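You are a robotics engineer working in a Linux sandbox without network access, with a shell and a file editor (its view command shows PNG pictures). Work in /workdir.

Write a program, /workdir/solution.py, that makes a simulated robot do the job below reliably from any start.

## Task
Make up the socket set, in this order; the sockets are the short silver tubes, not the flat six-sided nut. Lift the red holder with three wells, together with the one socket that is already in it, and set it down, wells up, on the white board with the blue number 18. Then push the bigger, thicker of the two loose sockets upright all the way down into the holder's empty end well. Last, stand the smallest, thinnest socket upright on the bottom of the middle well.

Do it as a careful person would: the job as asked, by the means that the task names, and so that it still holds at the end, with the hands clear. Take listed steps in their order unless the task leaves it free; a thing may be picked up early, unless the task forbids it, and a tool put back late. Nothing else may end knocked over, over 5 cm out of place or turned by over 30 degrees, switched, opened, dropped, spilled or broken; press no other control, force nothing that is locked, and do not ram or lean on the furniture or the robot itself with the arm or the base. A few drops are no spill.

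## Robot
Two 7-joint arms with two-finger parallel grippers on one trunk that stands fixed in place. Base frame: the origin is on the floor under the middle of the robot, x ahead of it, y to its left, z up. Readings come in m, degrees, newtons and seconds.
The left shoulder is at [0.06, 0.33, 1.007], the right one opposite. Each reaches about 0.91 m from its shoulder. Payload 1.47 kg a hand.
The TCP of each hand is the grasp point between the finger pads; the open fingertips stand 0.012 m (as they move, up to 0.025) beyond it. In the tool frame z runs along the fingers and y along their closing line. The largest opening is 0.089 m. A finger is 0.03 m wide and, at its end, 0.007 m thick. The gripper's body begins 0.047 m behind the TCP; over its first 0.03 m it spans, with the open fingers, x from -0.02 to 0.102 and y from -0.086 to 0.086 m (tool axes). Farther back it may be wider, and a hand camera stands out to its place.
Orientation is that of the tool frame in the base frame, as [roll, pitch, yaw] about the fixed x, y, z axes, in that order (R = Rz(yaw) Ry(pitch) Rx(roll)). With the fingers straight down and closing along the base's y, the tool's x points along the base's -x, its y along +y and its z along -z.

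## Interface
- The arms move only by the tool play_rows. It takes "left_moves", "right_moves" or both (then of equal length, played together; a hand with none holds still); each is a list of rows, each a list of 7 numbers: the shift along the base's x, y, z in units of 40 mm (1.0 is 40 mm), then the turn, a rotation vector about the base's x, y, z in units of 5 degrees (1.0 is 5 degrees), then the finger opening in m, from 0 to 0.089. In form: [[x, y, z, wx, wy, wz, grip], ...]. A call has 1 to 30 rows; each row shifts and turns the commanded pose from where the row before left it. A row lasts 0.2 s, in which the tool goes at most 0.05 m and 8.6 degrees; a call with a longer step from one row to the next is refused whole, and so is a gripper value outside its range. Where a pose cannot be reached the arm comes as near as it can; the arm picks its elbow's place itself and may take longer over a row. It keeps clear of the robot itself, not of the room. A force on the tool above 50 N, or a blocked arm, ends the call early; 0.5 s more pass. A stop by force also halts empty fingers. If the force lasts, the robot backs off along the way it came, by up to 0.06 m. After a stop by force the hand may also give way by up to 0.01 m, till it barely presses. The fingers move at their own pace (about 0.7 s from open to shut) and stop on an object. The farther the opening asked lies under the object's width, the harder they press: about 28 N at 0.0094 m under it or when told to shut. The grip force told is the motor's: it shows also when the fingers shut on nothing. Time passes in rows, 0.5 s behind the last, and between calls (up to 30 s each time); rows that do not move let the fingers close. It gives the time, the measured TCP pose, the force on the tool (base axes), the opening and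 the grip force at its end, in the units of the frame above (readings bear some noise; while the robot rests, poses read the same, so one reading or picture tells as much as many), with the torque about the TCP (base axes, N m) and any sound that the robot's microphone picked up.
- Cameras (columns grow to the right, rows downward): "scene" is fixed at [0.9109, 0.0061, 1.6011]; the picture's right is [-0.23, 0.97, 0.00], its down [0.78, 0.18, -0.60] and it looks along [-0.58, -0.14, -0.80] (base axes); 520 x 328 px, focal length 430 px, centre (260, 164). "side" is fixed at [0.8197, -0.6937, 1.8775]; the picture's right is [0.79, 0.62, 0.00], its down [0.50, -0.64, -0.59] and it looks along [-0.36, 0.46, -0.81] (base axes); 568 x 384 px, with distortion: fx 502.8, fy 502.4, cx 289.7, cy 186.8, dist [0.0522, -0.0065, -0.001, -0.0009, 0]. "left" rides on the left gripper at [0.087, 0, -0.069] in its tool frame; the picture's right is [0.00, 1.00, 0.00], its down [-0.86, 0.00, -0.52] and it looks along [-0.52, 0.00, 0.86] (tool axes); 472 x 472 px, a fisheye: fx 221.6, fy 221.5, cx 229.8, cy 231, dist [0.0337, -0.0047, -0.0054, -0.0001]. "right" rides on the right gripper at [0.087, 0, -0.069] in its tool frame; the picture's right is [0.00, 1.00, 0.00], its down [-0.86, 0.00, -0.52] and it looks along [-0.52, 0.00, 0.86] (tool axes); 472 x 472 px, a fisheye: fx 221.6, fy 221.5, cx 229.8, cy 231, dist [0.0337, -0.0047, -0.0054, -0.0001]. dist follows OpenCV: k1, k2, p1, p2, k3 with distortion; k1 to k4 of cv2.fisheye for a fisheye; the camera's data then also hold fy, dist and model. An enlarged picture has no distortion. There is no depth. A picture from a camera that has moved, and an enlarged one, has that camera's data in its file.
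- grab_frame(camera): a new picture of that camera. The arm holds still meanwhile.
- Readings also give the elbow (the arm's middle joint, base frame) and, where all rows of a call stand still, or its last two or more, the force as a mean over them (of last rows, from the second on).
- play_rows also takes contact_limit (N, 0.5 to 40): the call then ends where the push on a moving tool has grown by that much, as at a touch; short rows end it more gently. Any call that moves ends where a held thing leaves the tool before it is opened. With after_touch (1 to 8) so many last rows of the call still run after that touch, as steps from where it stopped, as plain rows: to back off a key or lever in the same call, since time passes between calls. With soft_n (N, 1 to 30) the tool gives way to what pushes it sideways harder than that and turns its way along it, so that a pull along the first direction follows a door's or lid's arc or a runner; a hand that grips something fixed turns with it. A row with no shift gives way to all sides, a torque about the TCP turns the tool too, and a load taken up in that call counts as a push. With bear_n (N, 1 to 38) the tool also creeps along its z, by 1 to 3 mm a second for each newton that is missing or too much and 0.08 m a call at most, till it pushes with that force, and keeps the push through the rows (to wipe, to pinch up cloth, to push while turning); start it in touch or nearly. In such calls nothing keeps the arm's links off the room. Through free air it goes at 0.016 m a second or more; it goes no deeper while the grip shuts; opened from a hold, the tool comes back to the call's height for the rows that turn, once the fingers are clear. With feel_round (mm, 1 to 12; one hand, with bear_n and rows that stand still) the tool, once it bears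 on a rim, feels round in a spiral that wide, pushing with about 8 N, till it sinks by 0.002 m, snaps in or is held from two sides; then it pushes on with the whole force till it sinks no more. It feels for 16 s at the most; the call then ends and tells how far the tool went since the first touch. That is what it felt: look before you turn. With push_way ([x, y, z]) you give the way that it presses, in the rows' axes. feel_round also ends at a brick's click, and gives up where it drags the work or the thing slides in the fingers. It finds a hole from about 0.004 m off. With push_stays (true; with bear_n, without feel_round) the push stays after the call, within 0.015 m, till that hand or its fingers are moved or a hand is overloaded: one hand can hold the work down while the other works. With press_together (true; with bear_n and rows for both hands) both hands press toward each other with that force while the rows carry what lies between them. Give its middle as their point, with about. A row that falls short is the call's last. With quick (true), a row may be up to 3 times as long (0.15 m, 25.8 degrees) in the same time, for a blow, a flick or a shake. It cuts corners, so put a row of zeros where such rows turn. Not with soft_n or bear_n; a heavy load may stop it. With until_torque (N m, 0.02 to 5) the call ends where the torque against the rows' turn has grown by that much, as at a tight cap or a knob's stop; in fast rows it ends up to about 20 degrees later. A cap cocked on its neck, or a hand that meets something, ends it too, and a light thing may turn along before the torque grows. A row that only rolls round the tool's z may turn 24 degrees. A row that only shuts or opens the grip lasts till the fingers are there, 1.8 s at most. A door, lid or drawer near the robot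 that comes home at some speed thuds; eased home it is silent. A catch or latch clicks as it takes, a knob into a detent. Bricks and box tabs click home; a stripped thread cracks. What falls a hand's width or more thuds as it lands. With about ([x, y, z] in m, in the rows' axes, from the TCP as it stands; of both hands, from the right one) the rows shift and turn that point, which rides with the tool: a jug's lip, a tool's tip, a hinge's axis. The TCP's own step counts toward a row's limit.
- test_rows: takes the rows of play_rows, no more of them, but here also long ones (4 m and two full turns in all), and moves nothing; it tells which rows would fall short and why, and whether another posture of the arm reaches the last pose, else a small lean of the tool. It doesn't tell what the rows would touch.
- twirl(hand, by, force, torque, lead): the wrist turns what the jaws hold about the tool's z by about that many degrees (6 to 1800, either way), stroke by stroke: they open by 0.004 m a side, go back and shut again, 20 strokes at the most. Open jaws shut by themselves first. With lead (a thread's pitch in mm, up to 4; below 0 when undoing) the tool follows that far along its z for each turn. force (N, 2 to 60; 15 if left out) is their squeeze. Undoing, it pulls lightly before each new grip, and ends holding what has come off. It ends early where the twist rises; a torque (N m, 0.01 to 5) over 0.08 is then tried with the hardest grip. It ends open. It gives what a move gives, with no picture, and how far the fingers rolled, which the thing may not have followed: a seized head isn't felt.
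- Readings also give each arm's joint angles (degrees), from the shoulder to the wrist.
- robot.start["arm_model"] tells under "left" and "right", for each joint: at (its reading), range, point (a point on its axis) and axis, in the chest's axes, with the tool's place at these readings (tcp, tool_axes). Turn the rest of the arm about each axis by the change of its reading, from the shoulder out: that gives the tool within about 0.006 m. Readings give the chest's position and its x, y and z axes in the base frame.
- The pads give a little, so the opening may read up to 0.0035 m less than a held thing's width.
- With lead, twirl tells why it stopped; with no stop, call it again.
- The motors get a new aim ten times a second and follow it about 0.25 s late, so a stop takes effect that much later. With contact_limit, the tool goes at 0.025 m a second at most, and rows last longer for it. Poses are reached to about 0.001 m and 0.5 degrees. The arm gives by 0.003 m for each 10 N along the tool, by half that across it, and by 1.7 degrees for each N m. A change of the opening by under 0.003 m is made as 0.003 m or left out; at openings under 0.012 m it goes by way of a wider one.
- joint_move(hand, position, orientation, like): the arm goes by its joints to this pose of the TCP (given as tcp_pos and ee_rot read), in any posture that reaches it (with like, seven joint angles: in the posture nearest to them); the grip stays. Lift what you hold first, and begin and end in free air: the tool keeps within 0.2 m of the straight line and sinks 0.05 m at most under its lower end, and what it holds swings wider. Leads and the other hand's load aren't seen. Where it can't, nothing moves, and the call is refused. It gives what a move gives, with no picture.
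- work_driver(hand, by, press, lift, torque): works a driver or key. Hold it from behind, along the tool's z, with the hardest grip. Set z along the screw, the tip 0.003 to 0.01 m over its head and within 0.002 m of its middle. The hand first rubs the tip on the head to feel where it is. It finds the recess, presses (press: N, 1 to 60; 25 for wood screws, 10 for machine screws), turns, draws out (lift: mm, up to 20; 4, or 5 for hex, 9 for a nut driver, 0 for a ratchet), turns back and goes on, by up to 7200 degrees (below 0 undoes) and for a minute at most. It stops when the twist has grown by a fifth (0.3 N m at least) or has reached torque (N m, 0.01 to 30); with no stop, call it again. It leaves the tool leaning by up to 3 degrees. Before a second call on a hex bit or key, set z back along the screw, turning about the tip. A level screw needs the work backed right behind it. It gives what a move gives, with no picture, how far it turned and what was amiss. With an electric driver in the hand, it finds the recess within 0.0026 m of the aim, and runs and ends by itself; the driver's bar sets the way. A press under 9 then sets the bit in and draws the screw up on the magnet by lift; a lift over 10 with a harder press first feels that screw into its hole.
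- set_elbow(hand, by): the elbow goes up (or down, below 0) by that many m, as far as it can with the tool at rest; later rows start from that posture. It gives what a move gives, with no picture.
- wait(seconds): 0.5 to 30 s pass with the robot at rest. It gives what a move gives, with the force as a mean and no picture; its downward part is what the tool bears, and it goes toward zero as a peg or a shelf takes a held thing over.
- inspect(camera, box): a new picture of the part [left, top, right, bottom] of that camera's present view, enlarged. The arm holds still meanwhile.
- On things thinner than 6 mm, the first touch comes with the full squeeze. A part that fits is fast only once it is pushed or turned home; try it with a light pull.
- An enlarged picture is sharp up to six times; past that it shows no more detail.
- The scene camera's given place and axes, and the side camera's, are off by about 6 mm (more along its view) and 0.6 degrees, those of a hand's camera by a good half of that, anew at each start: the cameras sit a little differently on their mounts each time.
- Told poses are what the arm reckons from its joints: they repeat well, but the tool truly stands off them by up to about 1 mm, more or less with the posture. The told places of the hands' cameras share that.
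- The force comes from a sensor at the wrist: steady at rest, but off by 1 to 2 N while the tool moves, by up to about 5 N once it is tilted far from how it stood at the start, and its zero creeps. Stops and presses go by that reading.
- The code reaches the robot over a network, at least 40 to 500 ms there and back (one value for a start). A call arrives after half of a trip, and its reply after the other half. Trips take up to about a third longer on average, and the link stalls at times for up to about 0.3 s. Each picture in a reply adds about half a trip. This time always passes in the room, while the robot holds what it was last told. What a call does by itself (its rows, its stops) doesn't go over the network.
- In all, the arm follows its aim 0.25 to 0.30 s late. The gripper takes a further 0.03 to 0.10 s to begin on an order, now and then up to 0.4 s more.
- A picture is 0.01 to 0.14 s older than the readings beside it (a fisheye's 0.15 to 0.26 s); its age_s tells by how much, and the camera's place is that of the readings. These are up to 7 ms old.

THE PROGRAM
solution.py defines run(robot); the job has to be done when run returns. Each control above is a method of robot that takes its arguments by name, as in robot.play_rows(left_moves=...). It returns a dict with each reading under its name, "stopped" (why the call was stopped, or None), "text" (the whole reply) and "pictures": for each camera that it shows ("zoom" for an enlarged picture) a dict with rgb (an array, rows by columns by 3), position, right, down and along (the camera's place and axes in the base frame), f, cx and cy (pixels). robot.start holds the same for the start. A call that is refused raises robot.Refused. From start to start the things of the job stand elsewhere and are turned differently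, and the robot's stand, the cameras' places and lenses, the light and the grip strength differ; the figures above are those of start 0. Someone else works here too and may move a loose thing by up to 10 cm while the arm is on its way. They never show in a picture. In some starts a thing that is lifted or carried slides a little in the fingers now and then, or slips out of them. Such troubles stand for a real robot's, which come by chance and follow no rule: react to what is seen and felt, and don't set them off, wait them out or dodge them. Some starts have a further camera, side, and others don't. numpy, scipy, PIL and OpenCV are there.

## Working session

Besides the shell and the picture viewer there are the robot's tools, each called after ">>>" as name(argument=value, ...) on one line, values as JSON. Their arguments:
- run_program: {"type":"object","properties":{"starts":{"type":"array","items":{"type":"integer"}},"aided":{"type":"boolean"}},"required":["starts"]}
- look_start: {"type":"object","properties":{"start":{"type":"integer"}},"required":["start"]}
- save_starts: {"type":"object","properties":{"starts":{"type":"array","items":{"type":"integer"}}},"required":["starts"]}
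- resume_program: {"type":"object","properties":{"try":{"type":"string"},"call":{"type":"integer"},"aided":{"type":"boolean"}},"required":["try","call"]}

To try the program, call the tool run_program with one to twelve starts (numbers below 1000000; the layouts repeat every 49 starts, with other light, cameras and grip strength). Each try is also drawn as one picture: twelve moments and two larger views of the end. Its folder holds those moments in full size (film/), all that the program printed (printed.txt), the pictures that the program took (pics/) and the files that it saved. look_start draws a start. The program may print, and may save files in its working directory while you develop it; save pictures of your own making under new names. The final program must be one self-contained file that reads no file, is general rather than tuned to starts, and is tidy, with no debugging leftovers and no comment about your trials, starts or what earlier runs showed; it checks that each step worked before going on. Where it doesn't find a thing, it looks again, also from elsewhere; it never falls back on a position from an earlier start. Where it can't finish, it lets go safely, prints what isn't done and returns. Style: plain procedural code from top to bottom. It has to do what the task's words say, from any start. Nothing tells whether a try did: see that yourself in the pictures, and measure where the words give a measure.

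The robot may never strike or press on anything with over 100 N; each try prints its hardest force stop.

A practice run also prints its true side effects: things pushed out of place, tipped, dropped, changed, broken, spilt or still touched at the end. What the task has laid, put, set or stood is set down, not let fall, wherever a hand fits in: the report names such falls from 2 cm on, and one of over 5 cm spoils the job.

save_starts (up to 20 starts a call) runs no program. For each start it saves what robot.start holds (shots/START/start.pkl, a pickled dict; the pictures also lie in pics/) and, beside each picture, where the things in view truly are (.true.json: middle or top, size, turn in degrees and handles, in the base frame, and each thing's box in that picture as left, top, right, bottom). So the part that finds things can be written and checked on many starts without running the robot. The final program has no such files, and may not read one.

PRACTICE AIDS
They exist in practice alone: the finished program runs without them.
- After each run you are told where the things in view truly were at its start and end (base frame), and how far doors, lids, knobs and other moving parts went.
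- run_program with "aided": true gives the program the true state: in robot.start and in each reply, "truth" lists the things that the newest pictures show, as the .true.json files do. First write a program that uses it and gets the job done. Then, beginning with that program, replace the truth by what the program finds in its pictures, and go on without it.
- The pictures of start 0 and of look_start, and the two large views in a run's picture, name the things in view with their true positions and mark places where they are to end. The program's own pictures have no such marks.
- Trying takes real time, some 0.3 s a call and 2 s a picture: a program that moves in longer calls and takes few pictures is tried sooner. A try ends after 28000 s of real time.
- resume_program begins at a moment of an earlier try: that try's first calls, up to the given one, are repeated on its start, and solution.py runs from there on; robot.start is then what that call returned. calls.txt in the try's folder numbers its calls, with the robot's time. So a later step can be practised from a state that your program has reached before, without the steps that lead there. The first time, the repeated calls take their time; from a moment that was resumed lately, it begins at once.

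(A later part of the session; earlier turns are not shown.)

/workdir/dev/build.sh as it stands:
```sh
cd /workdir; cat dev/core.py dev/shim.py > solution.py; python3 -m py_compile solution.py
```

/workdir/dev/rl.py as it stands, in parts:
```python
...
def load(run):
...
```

```bash
cd /workdir; sed -n 900,1347p dev/core.py; cat dev/shim.py
```

```text
def goal_place(s, name, yaw=0.0):
    if name == "holder":
        return np.array([*s.place["board"][:2], BENCH + BLOCK["board"][2], yaw])
    return well_place(s.place["holder"], name)


def plan_goal(s, hand, name, tilt, skew):
    """The best way to put a thing where it belongs, as (cost, heading, place); skew is its yaw in the hand."""
    if abs(tilt) > (30 if name == "holder" else 17):
        return np.inf, None, None
    points = obstacles(s, ("board", "holder", *with_load(s, name)))
    first = 0 if name == "holder" else s.place["holder"][3]
    choices = []
    for heading in first + np.arange(0, 360, 15):
        place = goal_place(s, name, heading + skew)
        cost = rate(hand, grasp_pose(hand, name, place, heading, tilt), WIDTH[name] + 0.012, points)
        if name != "holder":                            # jaws across the holder, camera over its longer part
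            cost += abs(np.sin(np.radians(heading - first))) + 10 * WELL[name] * np.cos(np.radians(heading - first))
        choices.append((cost, heading, place))
    return min(choices, key=lambda choice: choice[0])


def plan_rest(s, hand, name, tilt, skew, start):
    """The best free spot on the bench from which the right hand can take a thing on, fingers straight down."""
    points = obstacles(s, with_load(s, name))
    plan = cKDTree(points[:, :2])
    choices = [(np.inf, None, None)]
    for spot in level_grid([0.54, -0.02], (0.2, 0.26), 0.02, BENCH).reshape(-1, 3):
        if not 0.4 < distance(spot, SHOULDER["right"]) < 0.66:
            continue
        around = spot + 0.05 * np.array([along(a) for a in range(0, 360, 45)])
        if s.bench.query(around[:, :2])[0].max() > 0.025:
            continue
        for heading in bearing(hand, spot) + np.arange(-90, 91, 30):
            place = np.array([*spot, heading + skew])
            room = plan.query(top_points(name, place)[:, :2])[0].min()
            if room > 0.012 and reachable(hand, grasp_pose(hand, name, place, heading, tilt, True)):
                cost = 60 * max(0.0, 0.045 - room) + 3 * distance(spot, start) + 4 * abs(distance(spot, SHOULDER["right"]) - 0.5)
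                choices.append((cost + abs(heading - bearing(hand, spot)) / 300, heading, place))
    choices.sort(key=lambda choice: choice[0])
    for cost, heading, place in choices[:-1]:
        if clearance(grasp_pose(hand, name, place, heading, tilt, True), spread(name), points) > 0.01:
            return cost, heading, place
    return choices[-1]


def failures(s, name, hand, heading, tilt):
    """The cost of trying again what did not work before."""
    return 3 * sum(tried[:2] == (name, hand) and abs(wrap(tried[2] - heading)) < 25 and abs(tried[3] - tilt) < 12
                   for tried in s.failed)


def plan_grasp(s, name):
    """Choose hand, heading and tilt for a thing: straight to its goal if that can be done, else via a rest."""
    place = s.place[name]
    points = obstacles(s, with_load(s, name))
    headings = place[3] + np.array([0, 180]) if name == "holder" else np.arange(0, 360, 10)
    plans = []
    for hand in SIDE:
        for tilt in range(0, 51, 5):
            for direct in (True, False):
                costs = [rate(hand, grasp_pose(hand, name, place, heading, tilt, not direct), spread(name), points)
                         + failures(s, name, hand, heading, tilt) for heading in headings]
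                heading = headings[np.argmin(costs)]
                cost = min(costs) + tilt / 15 + 0.1 * (hand != s.hand)
                if cost < np.inf:
                    cost += plan_goal(s, hand, name, tilt, place[3] - heading)[0] if direct else 3.5
                    plans.append((cost, SimpleNamespace(hand=hand, heading=heading, tilt=tilt, direct=direct)))
    for cost, plan in sorted(plans, key=lambda entry: entry[0]):
        if cost < np.inf and (plan.direct or
                              plan_rest(s, plan.hand, name, plan.tilt, place[3] - plan.heading, place)[0] < np.inf):
            return plan
    raise RuntimeError(f"no hand can take the {name}")


def toppled_grip(hand, name, centre, axis, floor, heading, tilt, swing):
    """The deepest pose whose fingers stay above the floor now, and off the bench once it has swung."""
    pose = make_pose(hand, centre, heading, tilt)
    later = axes(pose + [0, 0, 0, 0, swing])
    rise_of_axis = abs((later @ axes(pose).T @ axis)[2])
    underside = SOCKET_HEIGHT / 2 * rise_of_axis + RING[name][1] * np.sqrt(max(0.0, 1 - rise_of_axis ** 2))
    tips = level_grid([0, 0], (0.0161, 0.0161), 0.002, 0.0).reshape(-1, 3)[:, [0, 2, 1]]     # from the middle, tool axes
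    room = np.minimum(centre[2] + tips @ axes(pose)[2] - 0.015 * abs(axes(pose)[2, 0]) - floor,
                      underside + tips @ later[2] - 0.015 * abs(later[2, 0]))
    miss = np.linalg.norm(tips - [0, 0, 0.012], axis=1) + 10 * np.maximum(0.003 - room, 0)
    tip = centre + axes(pose) @ tips[miss.argmin()]
    return make_pose(hand, tip - fingertip(WIDTH[name]) * axes(pose)[:, 2], heading, tilt), miss.min()


def plan_righting(s, name, centre, axis):
    """Choose a grip on a toppled socket, and the swing of the tool that stands it up or at least lays it better."""
    points = obstacles(s, (name,))
    floor = centre[2] - SOCKET_HEIGHT / 2 * abs(axis[2]) - RING[name][1] * np.hypot(*axis[:2])
    floor = max(floor, BENCH)
    holder = s.place["holder"]
    if holder is not None and on_block("holder", holder, centre, 0.004):
        floor = max(floor, holder[2] + BLOCK["holder"][2])
    toward = np.degrees(np.arctan2(axis[1], axis[0]))
    plans = []
    for hand in SIDE:
        for heading in toward + np.arange(0, 360, 90 if axis[2] > -0.95 else 30):
            lean = np.degrees(np.arctan2(axis @ along(heading), axis[2]))
            by_ends = abs(axis @ along(heading + 90)) > 0.5
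            swings = {lean - 90 * np.sign(lean): 6}                         # to lie
            if abs(lean) < 105:
                swings[np.clip(lean, -90, 90)] = 0                          # to stand
            if by_ends:
                swings = {0.0: 8} if abs(axis[2]) < 0.25 else {}
            width = SOCKET_HEIGHT if by_ends else WIDTH[name]
            for swing, penalty in swings.items():
                for tilt in range(TILT_RANGE[0], TILT_RANGE[1] + 1, 5):
                    final = tilt + swing
                    if not TILT_RANGE[0] - 4 <= final <= TILT_RANGE[1] + 4:
                        continue
                    pose, miss = toppled_grip(hand, name, centre, axis, floor, heading, tilt, swing)
                    direct = penalty == 0 and -1 <= final <= 15
                    cost = (rate(hand, pose, width + 0.016, points) + failures(s, name, hand, heading, tilt)
                            + penalty + 100 * miss + (abs(tilt) + abs(final)) / 60 + 2 * (not direct))
                    plans.append((cost, SimpleNamespace(hand=hand, heading=heading, tilt=final, direct=direct,
                                                        pose=pose, width=width, stands=penalty == 0)))
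    for cost, plan in sorted(plans, key=lambda entry: entry[0]):
        if cost < np.inf and plan_rest(s, plan.hand, name, plan.tilt, 0.0, centre)[0] < np.inf:
            return plan
    raise RuntimeError(f"no hand can stand up the {name} socket")


# ---------------------------------------------------------------- handling

def hover(s, name, hand, pose, opening):
    """Bring the open fingers over a grip."""
    use(s, hand)
    rise(s, hand)
    s.failed.append((name, hand, *pose[3:]))
    s.grip[hand] = opening
    travel(s, hand, raised(pose, 0.05))


def descend(s, name, hand, pose):
    """Feel the open fingers down to a grip; by how much they stay short of it."""
    move(s, hand, raised(pose, 0.04), 0.0012)
    touched = feel_down(s, hand, tool_pose(s, hand)[2] - pose[2], 4, 0.003)
    short = tool_pose(s, hand)[2] - pose[2]
    if short > (0.013 if name == "holder" else 0.007):
        raise RuntimeError(f"the fingers met something beside the {name}")
    return short + 0.001 if touched else 0.0


def grip(s, name, hand, pose, width, foot, skew):
    """Shut the fingers on a thing whose foot is at that point."""
    opening = s.grip[hand]
    move(s, hand, pose, 0.0012)
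    set_grip(s, hand, 0.0)
    if abs(s.now[hand + "_gripper_width"] - width) > 0.004:
        set_grip(s, hand, opening)
        raise RuntimeError(f"the fingers missed the {name}")
    point, turn = tool_frame(s, hand)
    s.held = SimpleNamespace(name=name, hand=hand, width=width, skew=skew, foot=(foot - point) @ turn,
                             origin=s.place[name], stands=True, tilt=pose[4])
    s.place[name] = None
    s.placed &= name != "holder"
    s.failed.pop()


def take(s, name, plan):
    """Look, close in, look again and grip. False if the thing is not as it was."""
    hand, skew = plan.hand, s.place[name][3] - plan.heading

    def grasp():
        place = s.place[name]
        return grasp_pose(hand, name, place, place[3] - skew, plan.tilt, not plan.direct)

    hover(s, name, hand, grasp(), spread(name))
    if check(s, hand, name) and (name != "holder" or check_wells(s)):
        short = descend(s, name, hand, grasp())
        if check(s, hand, name):
            grip(s, name, hand, raised(grasp(), short), WIDTH[name], s.place[name][:3], skew)
            return True
    s.failed.pop()
    return False


def pose_for(s, place, heading, tilt):
    """The tool pose that stands the held thing at a place."""
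    pose = make_pose(s.held.hand, place, heading, tilt)
    return make_pose(s.held.hand, place[:3] - axes(pose) @ s.held.foot, heading, tilt)


def carry(s, goal, above):
    """Bring the held thing over a pose, low, but clear of what lies on its way."""
    held, hand = s.held, s.held.hand
    start = tool_pose(s, hand)
    points = obstacles(s, ())
    path = start + np.outer(np.linspace(0, 1, 31), goal - start)
    for pose in path:
        foot = axes(pose) @ held.foot
        near = np.hypot(*(points[:, :2] - pose[:2] - foot[:2]).T) < (0.085 if held.name == "holder" else 0.04)
        pose[2] = points[near, 2].max(initial=BENCH + 0.01) + 0.016 - foot[2]
        while pose[2] < TRAVEL_Z and clearance(pose, held.width, points) < 0.015:
            pose[2] += 0.005
    path[0, 2] = max(path[0, 2], start[2])
    path[-1, 2] = max(path[-1, 2], goal[2] + above)
    window = int(np.clip(0.5 / (distance(start, goal) + 1e-6), 2, 15))
    path[:, 2] = maximum_filter1d(path[:, 2].clip(max=TRAVEL_Z), 2 * window + 1)
    glide(s, hand, path)
    move(s, hand, raised(goal, above))


def check_hold(s, pic):
    """Measure how the socket sits in the fingers now; the tilt of the tool at which it is upright."""
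    held = s.held
    point, turn = tool_frame(s, held.hand)
    expected = point + turn @ held.foot + SOCKET_HEIGHT * UP
    top, axis, seen = fit_ring(pic, held.name, expected, 0.014, turn[:, 1])
    pose = tool_pose(s, held.hand)
    if seen < 0.5:
        return pose[4]
    held.foot = (top - SOCKET_HEIGHT * axis - point) @ turn
    lean = np.degrees(np.arcsin(axis @ along(pose[3])))
    return pose[4] + (lean if abs(lean) > 1.5 else 0.0)


def release(s, place):
    hand = s.held.hand
    set_grip(s, hand, s.held.width + 0.012)
    s.place[s.held.name], s.held = place, None
    withdraw(s, hand)


def withdraw(s, hand):
    move(s, hand, raised(tool_pose(s, hand), 0.03))
    s.grip[hand] = 0.075
    move(s, hand, raised(tool_pose(s, hand), 0.04))


def set_down(s, place, heading, tilt):
    """Lower the held thing onto the bench or the board until it bears, and let go."""
    held, hand = s.held, s.held.hand
    if held.name != "holder" and held.stands and tilt >= 0:
        point, turn = tool_frame(s, hand)
        tilt = check_hold(s, close_photo(s, hand, held.name, point + turn @ held.foot))
    move(s, hand, raised(pose_for(s, place, heading, tilt), 0.02))
    if not feel_down(s, hand, 0.042, 8 if held.name == "holder" else 4, 0.0015) or not holding(s, hand):
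        raise RuntimeError(f"the {held.name} did not come to rest")
    s.lost_at = place
    release(s, place if held.stands else None)


def insert(s, heading, tilt):
    """Lower the held socket into its well. False if it met the rim."""
    hand, name = s.held.hand, s.held.name
    goal = pose_for(s, goal_place(s, name), heading, tilt)
    move(s, hand, raised(goal, 0.019), 0.001)
    touched = feel_down(s, hand, 0.027, 4)
    short = tool_pose(s, hand)[2] - goal[2]
    if not touched or not holding(s, hand):
        raise RuntimeError(f"the {name} socket found no bottom")
    if short > (0.0105 if name == "big" else 0.005):
        move(s, hand, raised(goal, 0.035))
        return False
    if name == "big":
        feel_down(s, hand, short + 0.025, 22)
    s.inside.add(name)
    release(s, None)
    return True


def deliver(s, plan):
    """Bring the held thing to its goal, or to a rest on the bench if this grip cannot get there."""
    name, hand, tilt = s.held.name, plan.hand, plan.tilt
    target = "board" if name == "holder" else "holder"
    for _ in range(5 * plan.direct):
        if s.place[target] is None:
            break
        cost, heading, place = plan_goal(s, hand, name, tilt, s.held.skew)
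        if cost == np.inf:
            break
        carry(s, pose_for(s, place, heading, tilt), 0.022 if name == "holder" else 0.032)
        yaw = s.place[target][3]
        if not check(s, hand, target):
            continue
        if name == "holder":
            set_down(s, goal_place(s, name, place[3]), heading, tilt)
            s.placed = True
            review(s, hand)
            check(s, hand, "board")
            return
        tilt = check_hold(s, s.pic)
        if insert(s, heading + s.place[target][3] - yaw, tilt):
            return
    rest(s, tilt)


def rest(s, tilt):
    """Put the held thing on a free spot of the bench, or else where it came from."""
    held = s.held
    cost, heading, place = plan_rest(s, held.hand, held.name, tilt, held.skew, tool_pose(s, held.hand))
    if cost == np.inf:
        if held.origin is None:
            raise RuntimeError(f"there is no room for the {held.name}")
        place, heading = held.origin, held.origin[3] - held.skew
    if not held.stands:
        place = place + [0, 0, RING[held.name][1], 0]
    carry(s, pose_for(s, place, heading, tilt), 0.025)
    set_down(s, place, heading, tilt)


def stand_up(s, name, centre, axis):
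    """Take a toppled socket and stand it in its well or on the bench."""
    plan = plan_righting(s, name, centre, axis)
    hover(s, name, plan.hand, plan.pose, plan.width + 0.016)
    short = descend(s, name, plan.hand, plan.pose)
    foot = centre - plan.stands * axis * SOCKET_HEIGHT / 2
    grip(s, name, plan.hand, raised(plan.pose, short), plan.width, foot, 0.0)
    s.held.stands, s.held.tilt = plan.stands, plan.tilt
    move(s, plan.hand, raised(tool_pose(s, plan.hand), 0.022))
    deliver(s, plan)


def retrieve(s, name):
    """Look closely at each unknown bump for a socket that was not seen upright, and set it right."""
    bumps = sorted(s.bumps, key=lambda bump: 60 * distance(bump[1], s.lost_at) - min(bump[0], 25))
    spots = [top - 0.006 * UP for _, top in bumps[:4]]
    if s.place["holder"] is not None:
        wells = [well_place(s.place["holder"], well) + 0.015 * UP for well in WELL if well not in s.inside]
        spots += sorted(wells, key=lambda well: distance(well, goal_place(s, name)))
    for spot in spots:
        pics = look_around(s, spot)
        score, centre, axis = fit_tube(pics, name, spot) if len(pics) > 1 else (0.0, None, None)
        if score < 0.36:
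            continue
        s.clutter = s.clutter[np.hypot(*(s.clutter[:, :2] - centre[:2]).T) > RING[name][1] + 0.016]
        foot = np.array([*(centre - axis * SOCKET_HEIGHT / 2), 0.0])
        if axis[2] < 0.985:
            stand_up(s, name, centre, axis)
        elif name != "small" and s.place["holder"] is not None and distance(foot, goal_place(s, name)) < 0.008:
            s.inside.add(name)
        else:
            s.place[name] = foot
        return


def go_over(s, point):
    """Bring a hand that reaches there, fingers straight down and across the holder, over a point."""
    yaw = s.place["holder"][3]
    for hand in sorted(SIDE, key=lambda hand: hand != s.hand):
        poses = [make_pose(hand, point, heading) for heading in (yaw + 180, yaw)]
        poses = [pose for pose in poses if reachable(hand, pose)]
        if poses:
            pose = min(poses, key=lambda pose: abs(pose[3] - tool_pose(s, hand)[3]))
            if hand == s.hand and distance(pose, tool_pose(s, hand)) < 0.08:
                move(s, hand, pose)
            else:
                travel(s, hand, pose)
            return hand
    raise RuntimeError("no hand reaches over the holder")


def press_home(s):
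    """Press on the big socket with shut fingers and feel whether it is down."""
    hand = go_over(s, goal_place(s, "big")[:3] + 0.095 * UP)
    if not review(s, hand):
        return
    top = goal_place(s, "big")[:3] + SOCKET_HEIGHT * UP
    set_grip(s, hand, 0.0)
    move(s, hand, make_pose(hand, top + (fingertip(0.0) + 0.014) * UP, tool_pose(s, hand)[3]), 0.0012)
    touched = feel_down(s, hand, 0.02, 4) and feel_down(s, hand, 0.036, 38)
    s.pressed = touched and -0.003 < tool_pose(s, hand)[2] - fingertip(0.0) - top[2] < 0.0025
    withdraw(s, hand)


def review(s, hand):
    """Check from above that the holder and the sockets put in it are in place."""
    return check(s, hand, "holder") and check_wells(s)


def holder_on_board(s):
    holder, board = s.place["holder"], s.place["board"]
    return s.placed and holder is not None and board is not None and holder[2] > BENCH and distance(holder, board) < 0.02


def recover(s):
    """After a mishap: put down what is still held, note where a thing was lost, and get the hand clear."""
    hand = s.hand
    play(s, hand, still(s, hand, 4))
    pose = tool_pose(s, hand)
    if holding(s, hand):
        rest(s, s.held.tilt)
    elif s.held is not None:
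        s.lost_at = pose
        if s.held.name == "holder":
            s.holder_yaw = pose[3] + s.held.skew
        s.held = None
    rise(s, hand)


def next_step(s):
    """Do the first thing that is still to do. True once the whole job is seen to be done."""
    if s.place["holder"] is None or s.place["board"] is None:
        survey(s)
        return False
    if "seated" not in s.inside and (holder_on_board(s) or distance(s.place["holder"], SHOULDER["left"]) < 0.68):
        name = "seated"
    elif not holder_on_board(s):
        name = "holder"
    elif "big" not in s.inside:
        name = "big"
    elif not s.pressed:
        press_home(s)
        return False
    elif "small" not in s.inside:
        name = "small"
    else:
        hand = go_over(s, goal_place(s, "small")[:3] + 0.11 * UP)
        return review(s, hand) and check(s, hand, "board") and holder_on_board(s)
    if s.place[name] is None:
        survey(s)
        if s.place[name] is None:
            retrieve(s, name)
        return False
    plan = plan_grasp(s, name)
    if take(s, name, plan):
        deliver(s, plan)
    return False


def run(robot):
    names = ("board", "holder", "big", "small", "seated")
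    s = SimpleNamespace(
        robot=robot, now=robot.start, hand="left", parked=set(), grip=dict.fromkeys(SIDE, OPEN), held=None,
        mount={hand: np.zeros(6) for hand in SIDE}, calibrated=set(), surveys=0, pic=None,
        place=dict.fromkeys(names), duds={name: [] for name in names}, lost_at=WORK_CENTRE, holder_yaw=0.0,
        clutter=None, fixtures=None, bench=None, bumps=[], failed=[],
        inside={"seated"}, placed=False, pressed=False)
    done = upset = False
    for _ in range(40):
        try:
            if upset:
                recover(s)
            upset = False
            done = next_step(s)
        except (RuntimeError, robot.Refused) as trouble:
            print("Trouble:", str(trouble)[:70])
            upset = True
        if done or s.surveys > 7:
            break
    rise(s, s.hand)
    print("The socket set is made up." if done else "Not done.")


# ======== development logging ========
import pickle as _pk, time as _tm, traceback as _tb
_OUT = open("out.txt", "w"); _LOG = []; _T = {"clock": 0, "depth": 0, "truth": {}}
def _fmt(v):
    if isinstance(v, np.ndarray):
        return "[" + " ".join(f"{x:.4f}" if abs(x) < 1.5 else f"{x:.1f}" for x in v) + "]" if v.ndim == 1 and len(v) < 10 else f"<{v.shape}>"
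    if isinstance(v, (float, np.floating)): return f"{v:.4g}"
    if isinstance(v, dict): return f"pic{v.get('n')}" if "rgb" in v else "{..}"
    if isinstance(v, SimpleNamespace): return "" if hasattr(v, "robot") else _fmt(list(vars(v).values()))
    if isinstance(v, (list, tuple)): return "(" + ", ".join(_fmt(x) for x in v[:5]) + ")"
    return str(v)
def _P(*a): print(f"{_T['clock']:6.1f}", " " * _T["depth"], *a, file=_OUT, flush=True)
def _wrap(name, pre=False):
    f = globals()[name]
    def g(*a, **k):
        head = name + "(" + ", ".join(x for x in map(_fmt, a) if x) + ")"
        if pre: _P(">", head); _T["depth"] += 1
        t = _tm.process_time()
        try: r = f(*a, **k)
        finally: _T["depth"] -= pre
        t = _tm.process_time() - t
        if not pre or r is not None: _P("<" if pre else "=", name if pre else head, "->", _fmt(r), f"[{t:.1f}s]" if t > 1 else "")
        if name in ("fit_ring", "fit_block"): _LOG.append((name, a[0].get("n"), a[1:], r))
        if name == "fit_tube": _LOG.append((name, [p["n"] for p in a[0]], a[1:], r))
        if name == "calibrate": _P("mount", _fmt(a[0].mount[a[1]]))
        if name == "survey": _LOG.append(("survey", a[0].clutter, dict(a[0].place), dict(a[0].mount))); _P("places", {k: _fmt(v) for k, v in a[0].place.items()})
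        return r
    globals()[name] = g
class _Robot:
    def __init__(self, r): self.r = r; self.start = r.start; self.Refused = r.Refused; self.n = 0
    def __getattr__(self, name):
        def call(**k):
            self.n += 1
            q = getattr(self.r, name)(**k)
            _T["clock"] = q.get("clock", _T["clock"])
            for p in q.get("pictures", {}).values(): p["n"] = self.n
            if name == "play_rows":
                h = "left" if "left_moves" in k else "right"
                if "contact_limit" in k or q["stopped"] or "reach" in q["text"] or "sound" in q["text"] or "heard" in q["text"]:
                    extra = [l for l in q["text"].split("\n") if not l.startswith(("left_", "right_", "clock", "chest", "stopped")) and "allow a turn" not in l]
                    _P(f"#{self.n}", h, k.get("contact_limit"), q[h + "_tcp_pos"], "F", q[h + "_contact_force"], "w", q[h + "_gripper_width"], (q["stopped"] or "")[:90], str(extra)[:150] if extra else "")
                _LOG.append(("move", self.n, h, {a: b for a, b in q.items() if a.startswith(h) or a == "clock"}))
            for t in q.get("truth") or []:
                if t["name"] in ("socket", "socket holder", "number board"):
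                    key = (t["name"], t["size"][0]); val = (t["centre"], t["yaw"], t["tilt"])
                    if q.get("pictures") and _T["truth"].get(key) != val: _T["truth"][key] = val; _P("   truth", key, val)
            return q
        return call
_photo = photo
def photo(s, *a, **k):
    p = _photo(s, *a, **k)
    _LOG.append(("pic", p["n"], dict({a: b for a, b in p.items() if a != "rgb"}, png=cv2.imencode(".png", p["rgb"])[1])))
    return p
for _n in ("fit_ring", "fit_block", "locate", "plan_grasp", "check_hold", "plan_rest", "fit_tube", "hollowness", "find_bumps", "plan_righting", "check_wells"): _wrap(_n)
for _n in ("survey", "calibrate", "take", "deliver", "rest", "insert", "set_down", "press_home", "review", "recover", "look_again", "carry", "retrieve", "stand_up", "look_around"): _wrap(_n, True)
_run = run
def run(robot):
    if len(robot.start.get("pictures", {})) < 3:
        robot.start["pictures"] = {c: robot.grab_frame(camera=c)["pictures"][c] for c in ("left", "right", "scene")}
    try: _run(_Robot(robot))
    except Exception: _P(_tb.format_exc()); print("CRASH")
    finally: _pk.dump(_LOG, open("log.pkl", "wb"))
```

>>> run_program(starts=[0,6], aided=true)

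```text
start 0: the program ran to its end; ended at 285 s after 137 calls; force stops 0; side effects: none; picture: runs/012_start0/film.png
truly, at the start (base frame, m): socket holder middle [0.415, 0.139, 0.788], turned 145.0 degrees; number board middle [0.487, -0.271, 0.786], turned -60.0 degrees; socket middle [0.408, -0.006, 0.797], turned -176.0 degrees; near socket well top [0.438, 0.172, 0.783], turned 145.0 degrees; socket middle [0.661, -0.182, 0.797], turned 93.0 degrees; middle socket well top [0.415, 0.139, 0.783], turned 145.0 degrees; socket middle [0.392, 0.106, 0.8], turned 145.0 degrees; old spark plug middle [0.76, 0.015, 0.829], turned -90.0 degrees; nut middle [0.66, -0.13, 0.786], turned -90.0 degrees; cylinder head middle [0.76, -0.03, 0.799], turned -90.0 degrees; new spark plug middle [0.76, -0.075, 0.829], turned -90.0 degrees
truly, at the end (base frame, m): socket holder middle [0.485, -0.267, 0.8], turned 105.0 degrees; number board middle [0.487, -0.271, 0.786], turned -60.0 degrees; socket middle [0.524, -0.257, 0.812], turned 90.0 degrees; near socket well top [0.524, -0.257, 0.795], turned 105.0 degrees; socket middle [0.487, -0.267, 0.813], turned 179.0 degrees; middle socket well top [0.485, -0.267, 0.795], turned 105.0 degrees; socket middle [0.446, -0.277, 0.812], turned 104.0 degrees; bolt middle [0.687, -0.308, 0.787], turned 160.0 degrees; bolt middle [0.687, -0.353, 0.787], turned 160.0 degrees; nut middle [0.66, -0.13, 0.786], turned -90.0 degrees; torch battery middle [0.74, -0.27, 0.81], turned -90.0 degrees; torch battery middle [0.74, -0.21, 0.81], turned -90.0 degrees; new spark plug middle [0.76, -0.075, 0.829], turned -90.0 degrees; dry ball bearing middle [0.7, -0.52, 0.787], turned -90.0 degrees; cylinder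 head middle [0.76, -0.03, 0.799], turned -90.0 degrees; battery tester test button middle [0.867, -0.29, 0.811], slid to -0.0 (shut 0.0, open 0.005)
truly, parts that move: crane pump lever turns from 0 (shut) to 40 (open) degrees: -0 at the start, -0 to -0 on the way, -0 at the end; battery tester contact arm turns from 0 (shut) to 100 (open) degrees: 100 at the start, 100 to 100 on the way, 100 at the end; crane boom slides from 0 (shut) to 90 (open) mm: -0 at the start, -0 to -0 on the way, -0 at the end; battery tester test button slides from 0 (shut) to 5 (open) mm: -0 at the start, -0 to -0 on the way, -0 at the end
The socket set is made up.

start 6: the program ran to its end; ended at 432 s after 215 calls; force stops 0; side effects: none; picture: runs/012_start6/film.png
truly, at the start (base frame, m): socket holder middle [0.622, 0.159, 0.788], turned 57.0 degrees; number board middle [0.497, -0.172, 0.786], turned -167.0 degrees; socket middle [0.608, -0.024, 0.797], turned 26.0 degrees; near socket well top [0.655, 0.137, 0.783], turned 57.0 degrees; socket middle [0.661, 0.082, 0.797], turned -108.0 degrees; middle socket well top [0.622, 0.159, 0.783], turned 57.0 degrees; socket middle [0.589, 0.181, 0.8], turned 57.0 degrees; old spark plug middle [0.76, 0.015, 0.829], turned -90.0 degrees; nut middle [0.66, -0.13, 0.786], turned -90.0 degrees; cylinder head middle [0.76, -0.03, 0.799], turned -90.0 degrees; new spark plug middle [0.76, -0.075, 0.829], turned -90.0 degrees; crane pump lever middle [0.64, 0.413, 0.635], turned to -0.0 degrees (shut 0.0, open 40.0)
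truly, at the end (base frame, m): socket holder middle [0.494, -0.173, 0.8], turned 45.0 degrees; number board middle [0.497, -0.172, 0.786], turned -167.0 degrees; socket middle [0.523, -0.202, 0.812], turned 122.0 degrees; near socket well top [0.523, -0.202, 0.795], turned 45.0 degrees; socket middle [0.498, -0.177, 0.813], turned -135.0 degrees; middle socket well top [0.494, -0.173, 0.795], turned 45.0 degrees; socket middle [0.466, -0.149, 0.812], turned 30.0 degrees; nut middle [0.66, -0.13, 0.786], turned -90.0 degrees; bolt middle [0.687, -0.308, 0.787], turned 160.0 degrees; torch battery middle [0.74, -0.21, 0.81], turned -90.0 degrees; torch battery middle [0.74, -0.27, 0.81], turned -90.0 degrees; bolt middle [0.687, -0.353, 0.787], turned 160.0 degrees; new spark plug middle [0.76, -0.075, 0.829], turned -90.0 degrees; cylinder head middle [0.76, -0.03, 0.799], turned -90.0 degrees; old spark plug middle [0.76, 0.015, 0.829], turned -90.0 degrees; battery tester test button middle [0.867, -0.29, 0.811], slid to -0.0 (shut 0.0, open 0.005)
truly, parts that move: crane pump lever turns from 0 (shut) to 40 (open) degrees: -0 at the start, -0 to -0 on the way, -0 at the end; battery tester contact arm turns from 0 (shut) to 100 (open) degrees: 100 at the start, 100 to 100 on the way, 100 at the end; crane boom slides from 0 (shut) to 90 (open) mm: -0 at the start, -0 to -0 on the way, -0 at the end; battery tester test button slides from 0 (shut) to 5 (open) mm: -0 at the start, -0 to -0 on the way, -0 at the end
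Trouble: stopped in row 7 (left hand): the held thing left the tool; the comman
The socket set is made up.
```

```bash
cd /workdir; grep -v "fit_ring\|fit_block" runs/012_start6/out.txt | cut -c1-210 | head -120
```

```text
   0.0  > survey()
  23.3      truth ('socket holder', 0.04) ([0.622, 0.159, 0.788], 57.0, 0)
  23.3      truth ('number board', 0.2) ([0.497, -0.172, 0.786], -167.0, 0)
  23.3      truth ('socket', 0.026) ([0.608, -0.024, 0.797], 26.0, 0)
  23.3      truth ('socket', 0.018) ([0.661, 0.082, 0.797], -108.0, 0)
  23.3      truth ('socket', 0.025) ([0.589, 0.181, 0.8], 57.0, 0)
  41.6   > calibrate(left, (pic7, pic9, pic11, pic13, pic15))
  41.6    = locate(holder, (pic7, pic9, pic11, pic13, pic15), [0.6200 -0.0800], (0.42, 0.5)) -> [0.6220 0.1600 0.7800 328.0] 
  67.5   mount [0.5700 1.2917 -4.3 -0.0594 -0.0158 0.1083]
 101.7   > calibrate(right, (pic7, pic9, pic11, pic13, pic15))
 101.7    = locate(holder, (pic7, pic9, pic11, pic13, pic15), [0.6200 -0.0800], (0.42, 0.5)) -> [0.6220 0.1580 0.7800 328.0] [1.1s]
 129.6   mount [2.0 1.3292 -3.7 -0.0012 -0.1106 0.2716]
 129.6   = locate(board, (pic7, pic9, pic11, pic13, pic15), [0.6200 -0.0800], (0.42, 0.5), <(116431, 3)>) -> [0.4980 -0.1700 0.7800 12.0] [3.1s]
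 129.6   = locate(holder, (pic7, pic9, pic11, pic13, pic15), [0.6200 -0.0800], (0.42, 0.5), <(116431, 3)>) -> [0.6220 0.1580 0.7800 328.0] [2.0s]
 129.6   = locate(big, (pic7, pic9, pic11, pic13, pic15), [0.6200 -0.0800], (0.42, 0.5), <(116431, 3)>) -> [0.6090 -0.0230 0.7800 0.0000] [12.1s]
 129.6   = locate(small, (pic7, pic9, pic11, pic13, pic15), [0.6200 -0.0800], (0.42, 0.5), <(116431, 3)>) -> [0.6620 0.0830 0.7800 0.0000] [11.8s]
 129.6   = find_bumps(<(116431, 3)>) -> ((44.5, [0.7425 -0.2119 0.8395]), (44, [0.6573 -0.1320 0.7940]), (44, [0.7407 -0.2714 0.8395]), (25.5, [0.6690 -0.3462 0.7975]), (24, [0.6694 -0.3014 0.7957])) 
 129.6  places {'board': '[0.4980 -0.1700 0.7800 12.0]', 'holder': '[0.6220 0.1580 0.7800 328.0]', 'big': '[0.6090 -0.0230 0.7800 0.0000]', 'small': '[0.6620 0.0830 0.7800 0.0000]', 'seated': 'None'}
 129.6  = plan_grasp(holder) -> (left, 328, 0, True) 
 129.6  > take(holder, (left, 328, 0, True))
 179.3   = check_wells() -> True 
 184.8   #79 left 4 [0.6158, 0.1627, 0.8059] F [0.2, -0.2, 0.3] w 0.064  
 188.3  < take -> True 
 188.3  > deliver((left, 328, 0, True))
 188.3   > carry([0.4922 -0.1643 0.8193 -45.0 0.0000], 0.022)
 190.3    #83 left None [0.6081, 0.1432, 0.857] F [0.5, -0.1, 0.3] w 0.0 stopped in row 7 (left hand): the held thing left the tool; the commanded pose is now the  
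 190.3  > recover()
 193.4  > survey()
 198.5      truth ('socket holder', 0.04) ([0.626, 0.16, 0.788], 57.0, 0)
 198.5      truth ('socket', 0.025) ([0.593, 0.178, 0.8], 42.0, 0)
 249.5   = locate(holder, (pic88, pic90, pic92, pic94, pic96), [0.6200 -0.0800], (0.42, 0.5), <(119381, 3)>) -> [0.6260 0.1600 0.7800 328.0] [1.8s]
 249.5   = find_bumps(<(119381, 3)>) -> ((9, [0.5680 -0.1825 0.7975]), (8.5, [0.6473 0.1120 0.7940])) 
 249.5  places {'board': '[0.4980 -0.1700 0.7800 12.0]', 'holder': '[0.6260 0.1600 0.7800 328.0]', 'big': '[0.6090 -0.0230 0.7800 0.0000]', 'small': '[0.6620 0.0830 0.7800 0.0000]', 'seated': 'None'}
 249.5  = plan_grasp(holder) -> (left, 328, 0, True) 
 249.5  > take(holder, (left, 328, 0, True))
 278.2   = check_wells() -> True 
 283.8   #142 left 4 [0.6191, 0.1628, 0.8068] F [0.6, 0.1, 0.3] w 0.064  
 287.1  < take -> True 
 287.1  > deliver((left, 328, 0, True))
 287.1   > carry([0.4927 -0.1640 0.8189 -45.0 0.0000], 0.022)
 294.6      truth ('socket holder', 0.04) ([0.499, -0.169, 0.822], 45.0, 0)
 294.6      truth ('socket', 0.025) ([0.47, -0.144, 0.834], 31.0, 0)
 294.6   > set_down([0.4951 -0.1736 0.7920 315.0], 315, 0)
 300.7    #150 left 8 [0.4894, -0.1678, 0.8189] F [0.6, 0.0, 1.1] w 0.04 stopped in row 19 (left hand): the force on the tool changed by as much as was asked; the  
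 305.0   > review(left)
 305.0       truth ('socket holder', 0.04) ([0.495, -0.173, 0.8], 45.0, 0)
 305.0       truth ('socket', 0.025) ([0.467, -0.148, 0.812], 31.0, 0)
 305.0    = check_wells() -> True 
 305.0   < review -> True 
 305.0  = plan_grasp(big) -> (right, 40, 0, True) 
 305.0  > take(big, (right, 40, 0, True))
 329.1   #164 right 4 [0.6077, -0.0231, 0.821] F [0.8, 0.1, -0.1] w 0.0451  
 332.4  < take -> True 
 332.4  > deliver((right, 40, 0, True))
 332.4   > carry([0.5223 -0.2006 0.8362 135.0 0.0000], 0.032)
 339.1      truth ('socket', 0.026) ([0.522, -0.2, 0.844], 121.0, 0)
 339.1   = check_hold(pic170) -> 9.329 
 339.1   > insert(495.3, 9.329)
 343.8    #172 right 4 [0.524, -0.201, 0.8468] F [0.1, -0.1, 0.7] w 0.0279 stopped in row 12 (right hand): the force on the tool changed by as much as was asked; the 
 345.2   < insert -> False 
 345.2   > carry([0.5233 -0.2004 0.8362 135.3 9.3], 0.032)
 348.2      truth ('socket', 0.026) ([0.52, -0.198, 0.845], 121.0, 10)
 348.2   = check_hold(pic176) -> -0.799 
 348.2   > insert(495.3, -0.799)
 353.6    #178 right 4 [0.523, -0.2005, 0.8439] F [0.8, -0.5, 1.3] w 0.0279 stopped in row 15 (right hand): the force on the tool changed by as much as was asked; the 
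 359.1    #179 right 22 [0.5213, -0.2017, 0.8334] F [0.5, -0.5, 1.6] w 0.0279 stopped in row 24 (right hand): the force on the tool changed by as much as was asked; the 
 363.4   < insert -> True 
 363.4  > press_home()
 364.9   > review(right)
 364.9       truth ('socket holder', 0.04) ([0.493, -0.173, 0.8], 45.0, 0)
 364.9       truth ('socket', 0.026) ([0.521, -0.202, 0.813], 121.0, 0)
 364.9       truth ('socket', 0.025) ([0.465, -0.149, 0.812], 30.0, 0)
 364.9    = check_wells() -> True 
 364.9   < review -> True 
 372.4   #187 right 4 [0.5205, -0.2017, 0.854] F [0.2, -0.2, 0.4] w 0.0 stopped in row 17 (right hand): the force on the tool changed by as much as was asked; the 
 376.6   #188 right 38 [0.5215, -0.2023, 0.8538] F [-0.6, -0.1, 2.8] w 0.0 stopped in row 18 (right hand): the force on the tool changed by as much as was asked; the 
 379.5  = plan_grasp(small) -> (left, 350, 0, True) 
 379.5  > take(small, (left, 350, 0, True))
 400.7      truth ('socket holder', 0.04) ([0.494, -0.173, 0.8], 45.0, 0)
 400.7      truth ('socket', 0.026) ([0.523, -0.202, 0.812], 122.0, 0)
 400.7      truth ('socket', 0.025) ([0.466, -0.149, 0.812], 30.0, 0)
 406.2   #200 left 4 [0.6615, 0.0813, 0.8221] F [0.0, -0.3, 0.6] w 0.0376  
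 409.5  < take -> True 
 409.5  > deliver((left, 350, 0, True))
 409.5   > carry([0.4920 -0.1737 0.8370 -45.0 0.0000], 0.032)
 416.5      truth ('socket', 0.018) ([0.493, -0.173, 0.844], -136.0, 1)
 416.5   = check_hold(pic206) -> 1.587 
 416.5   > insert(314.9, 1.587)
 424.1    #208 left 4 [0.4962, -0.1765, 0.8378] F [0.2, -0.5, 0.9] w 0.0185 stopped in row 27 (left hand): the force on the tool changed by as much as was asked; the  
 428.5   < insert -> True 
 429.9  > review(left)
 429.9      truth ('socket', 0.018) ([0.498, -0.177, 0.813], -135.0, 0)
 429.9   = check_wells() -> True 
 429.9  < review -> True 
```

```bash
cd /workdir/dev; cat rl.py; cat ed.py; python rl.py 6 500 170 176 206; grep -n "fit_ring(pic170\|fit_ring(pic206\|fit_ring(pic176" ../runs/012_start6/out.txt | cut -c1-220
```

```text
import pickle,cv2,numpy as np,glob,sys
sys.path.insert(0,'/workdir/dev')
def load(run):
    if isinstance(run,int) or run.isdigit(): run=sorted(glob.glob(f'/workdir/runs/*_start{run}'))[-1]
    elif not run.startswith('/'): run='/workdir/runs/'+run
    L=pickle.load(open(run+'/log.pkl','rb'))
    pics={}
    for l in L:
        if l[0]=='pic':
            p=dict(l[2]); p['rgb']=cv2.imdecode(p.pop('png'),1); pics[l[1]]=p
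    return L,pics
def sheet(ims,cols,out,size=400):
    T=[]
    for im in ims:
        k=size/max(im.shape[:2]); im=cv2.resize(im,None,fx=k,fy=k,interpolation=cv2.INTER_AREA)
        t=np.zeros((size,size,3),np.uint8); t[:im.shape[0],:im.shape[1]]=im[:size,:size]; T.append(t)
    while len(T)%cols: T.append(T[0]*0)
    cv2.imwrite(out,np.vstack([np.hstack(T[i:i+cols]) for i in range(0,len(T),cols)])[:,:,::-1])
if __name__=='__main__':
    L,pics=load(sys.argv[1]); ims=[]
    for n in sys.argv[3:]:
        im=pics[int(n)]['rgb'].copy(); cv2.putText(im,n,(5,25),0,.8,(255,255,0),2); ims.append(im)
    sheet(ims,min(4,len(ims)),'/workdir/dev/m1.png',int(sys.argv[2]))
p='/workdir/dev/core.py'; t=open(p).read()
def rep(a,b,n=1):
    global t
    assert t.count(a)==n,(t.count(a),a)
    t=t.replace(a,b)
def fn(name,new):
    """replace a whole top-level function"""
    global t
    i=t.index('\ndef '+name+'(')+1
    import re
    m=re.search(r'\n\n\n(?=\S)',t[i:])
    j=i+m.start() if m else len(t)-1
    t=t[:i]+new.strip('\n')+t[j:]
def save():
    compile(t,p,'exec'); open(p,'w').write(t)
    import os; os.system('cd /workdir && sh dev/build.sh')
78: 339.1   = fit_ring(pic170, big, [0.5222 -0.2003 0.8608], 0.014, [0.7046 0.7096 0.0052]) -> ([0.5232 -0.2016 0.8610], [-0.1163 0.1130 0.9868], 0.5) 
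86: 348.2   = fit_ring(pic176, big, [0.5234 -0.2018 0.8614], 0.014, [0.7034 0.7108 0.0000]) -> ([0.5227 -0.2010 0.8608], [0.1113 -0.1393 0.9840], 0.5833) 
117: 416.5   = fit_ring(pic206, small, [0.4931 -0.1735 0.8607], 0.014, [-0.7096 -0.7046 -0.0017]) -> ([0.4899 -0.1716 0.8566], [0.0027 -0.0363 0.9993], 0.6667) 
```

View /workdir/dev/m1.png

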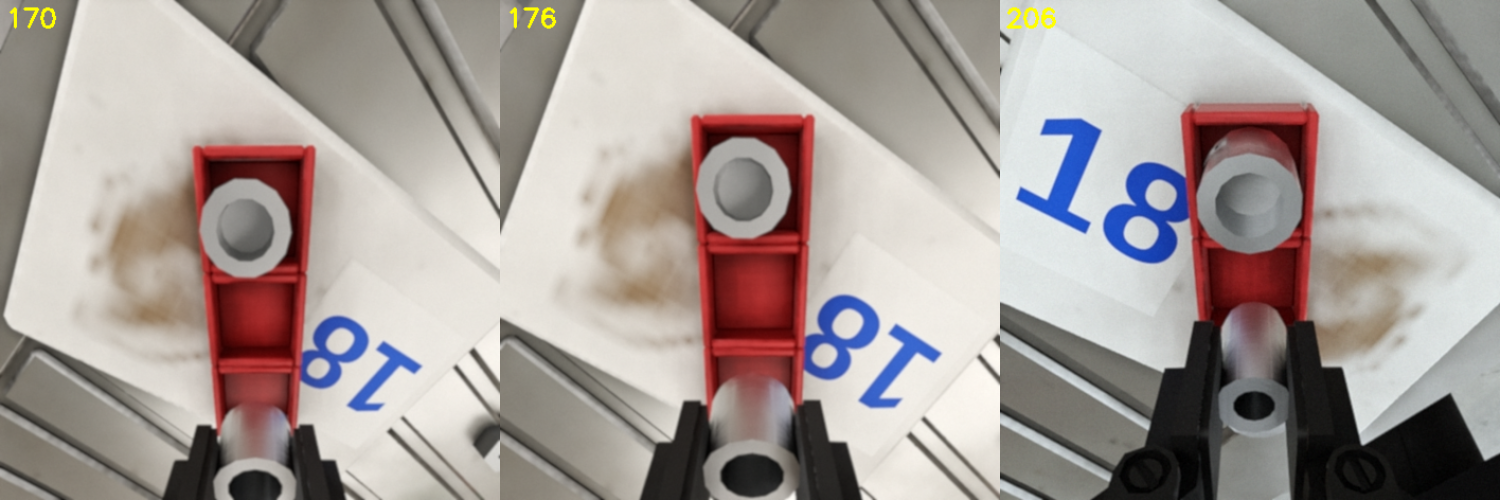

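```bash
cd /workdir/dev; cat > t8.py <<'E'
import glob,pickle,numpy as np
np.set_printoptions(precision=4,suppress=True,linewidth=200)
for run in sorted(glob.glob('/workdir/runs/01[02]_start*')):
    try: L=pickle.load(open(run+'/log.pkl','rb'))
    except Exception: continue
    out={}
    for l in L:
        if l[0]=='fit_ring' and l[3][2]>0.5:
            name,top=l[2][:2]; held=len(l[2])>3
            out.setdefault((name,held),[]).append(round((l[3][0][2]-top[2])*1000,1))
    print(run[-10:],out)
E
python t8.py | cut -c1-420
```

```text
010_start2 {('seated', False): [np.float64(3.3), np.float64(3.9), np.float64(2.6), np.float64(3.1), np.float64(1.6), np.float64(2.3), np.float64(1.2)], ('big', False): [np.float64(-1.1), np.float64(-2.1), np.float64(-2.1), np.float64(-0.6), np.float64(-0.1), np.float64(-0.3), np.float64(-0.5), np.float64(0.2), np.float64(0.6)], ('small', False): [np.float64(-0.1), np.float64(0.0), np.float64(0.3)], ('small', True): [
010_start3 {('big', False): [np.float64(-0.7), np.float64(-2.3), np.float64(-1.8), np.float64(-1.6), np.float64(-0.1), np.float64(-0.0), np.float64(0.0), np.float64(-0.2), np.float64(0.0), np.float64(-0.0), np.float64(-0.0), np.float64(-0.1)], ('seated', False): [np.float64(-0.3), np.float64(-1.5), np.float64(-1.4), np.float64(-0.8)], ('big', True): [np.float64(-0.7), np.float64(2.2), np.float64(-2.5), np.float64(0.5
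010_start6 {('seated', False): [np.float64(-2.9), np.float64(-3.2), np.float64(-3.6), np.float64(-3.9), np.float64(-0.5)], ('big', False): [np.float64(-2.6), np.float64(-2.7), np.float64(-3.3), np.float64(-2.3), np.float64(-0.3), np.float64(-0.4), np.float64(-0.1), np.float64(-0.4)]}
010_start7 {('big', False): [np.float64(-0.6), np.float64(-0.8), np.float64(-1.5), np.float64(-0.9), np.float64(0.6), np.float64(0.8), np.float64(0.5)], ('seated', False): [np.float64(2.5), np.float64(3.6), np.float64(2.1), np.float64(0.4), np.float64(1.9)]}
010_start8 {('big', False): [np.float64(-5.0), np.float64(-5.1), np.float64(-6.3), np.float64(-5.8), np.float64(3.4), np.float64(3.4), np.float64(3.3), np.float64(4.0), np.float64(0.3), np.float64(0.6), np.float64(1.3)], ('seated', False): [np.float64(1.2), np.float64(0.5)], ('big', True): [np.float64(0.2)], ('small', False): [np.float64(-0.0), np.float64(0.0)]}
010_start9 {('seated', False): [np.float64(4.3), np.float64(4.2), np.float64(4.3), np.float64(4.3), np.float64(-0.4), np.float64(-1.3), np.float64(-0.6), np.float64(-0.7), np.float64(1.5), np.float64(1.7), np.float64(1.8)], ('big', False): [np.float64(-0.2), np.float64(-0.1), np.float64(0.7), np.float64(0.1)], ('small', False): [np.float64(0.3), np.float64(0.6), np.float64(-0.3), np.float64(-0.0), np.float64(1.5)], (
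012_start0 {('big', False): [np.float64(-0.0), np.float64(0.0), np.float64(-0.1), np.float64(-0.2), np.float64(-0.4), np.float64(-0.6), np.float64(0.4), np.float64(0.2)], ('seated', False): [np.float64(12.3), np.float64(11.7), np.float64(13.1), np.float64(11.9), np.float64(-0.2), np.float64(-0.2), np.float64(-0.4), np.float64(0.1)], ('big', True): [np.float64(-1.0)], ('small', False): [np.float64(-0.5), np.float64(-0
012_start6 {('seated', False): [np.float64(-2.8), np.float64(-3.1), np.float64(-3.7), np.float64(-3.7), np.float64(-0.3), np.float64(-0.2), np.float64(-0.1), np.float64(2.7), np.float64(0.1)], ('big', False): [np.float64(-2.4), np.float64(-2.6), np.float64(-3.1), np.float64(-3.0), np.float64(0.4), np.float64(0.4), np.float64(0.1), np.float64(1.5)], ('big', True): [np.float64(-0.6)], ('small', False): [np.float64(-0.6
```

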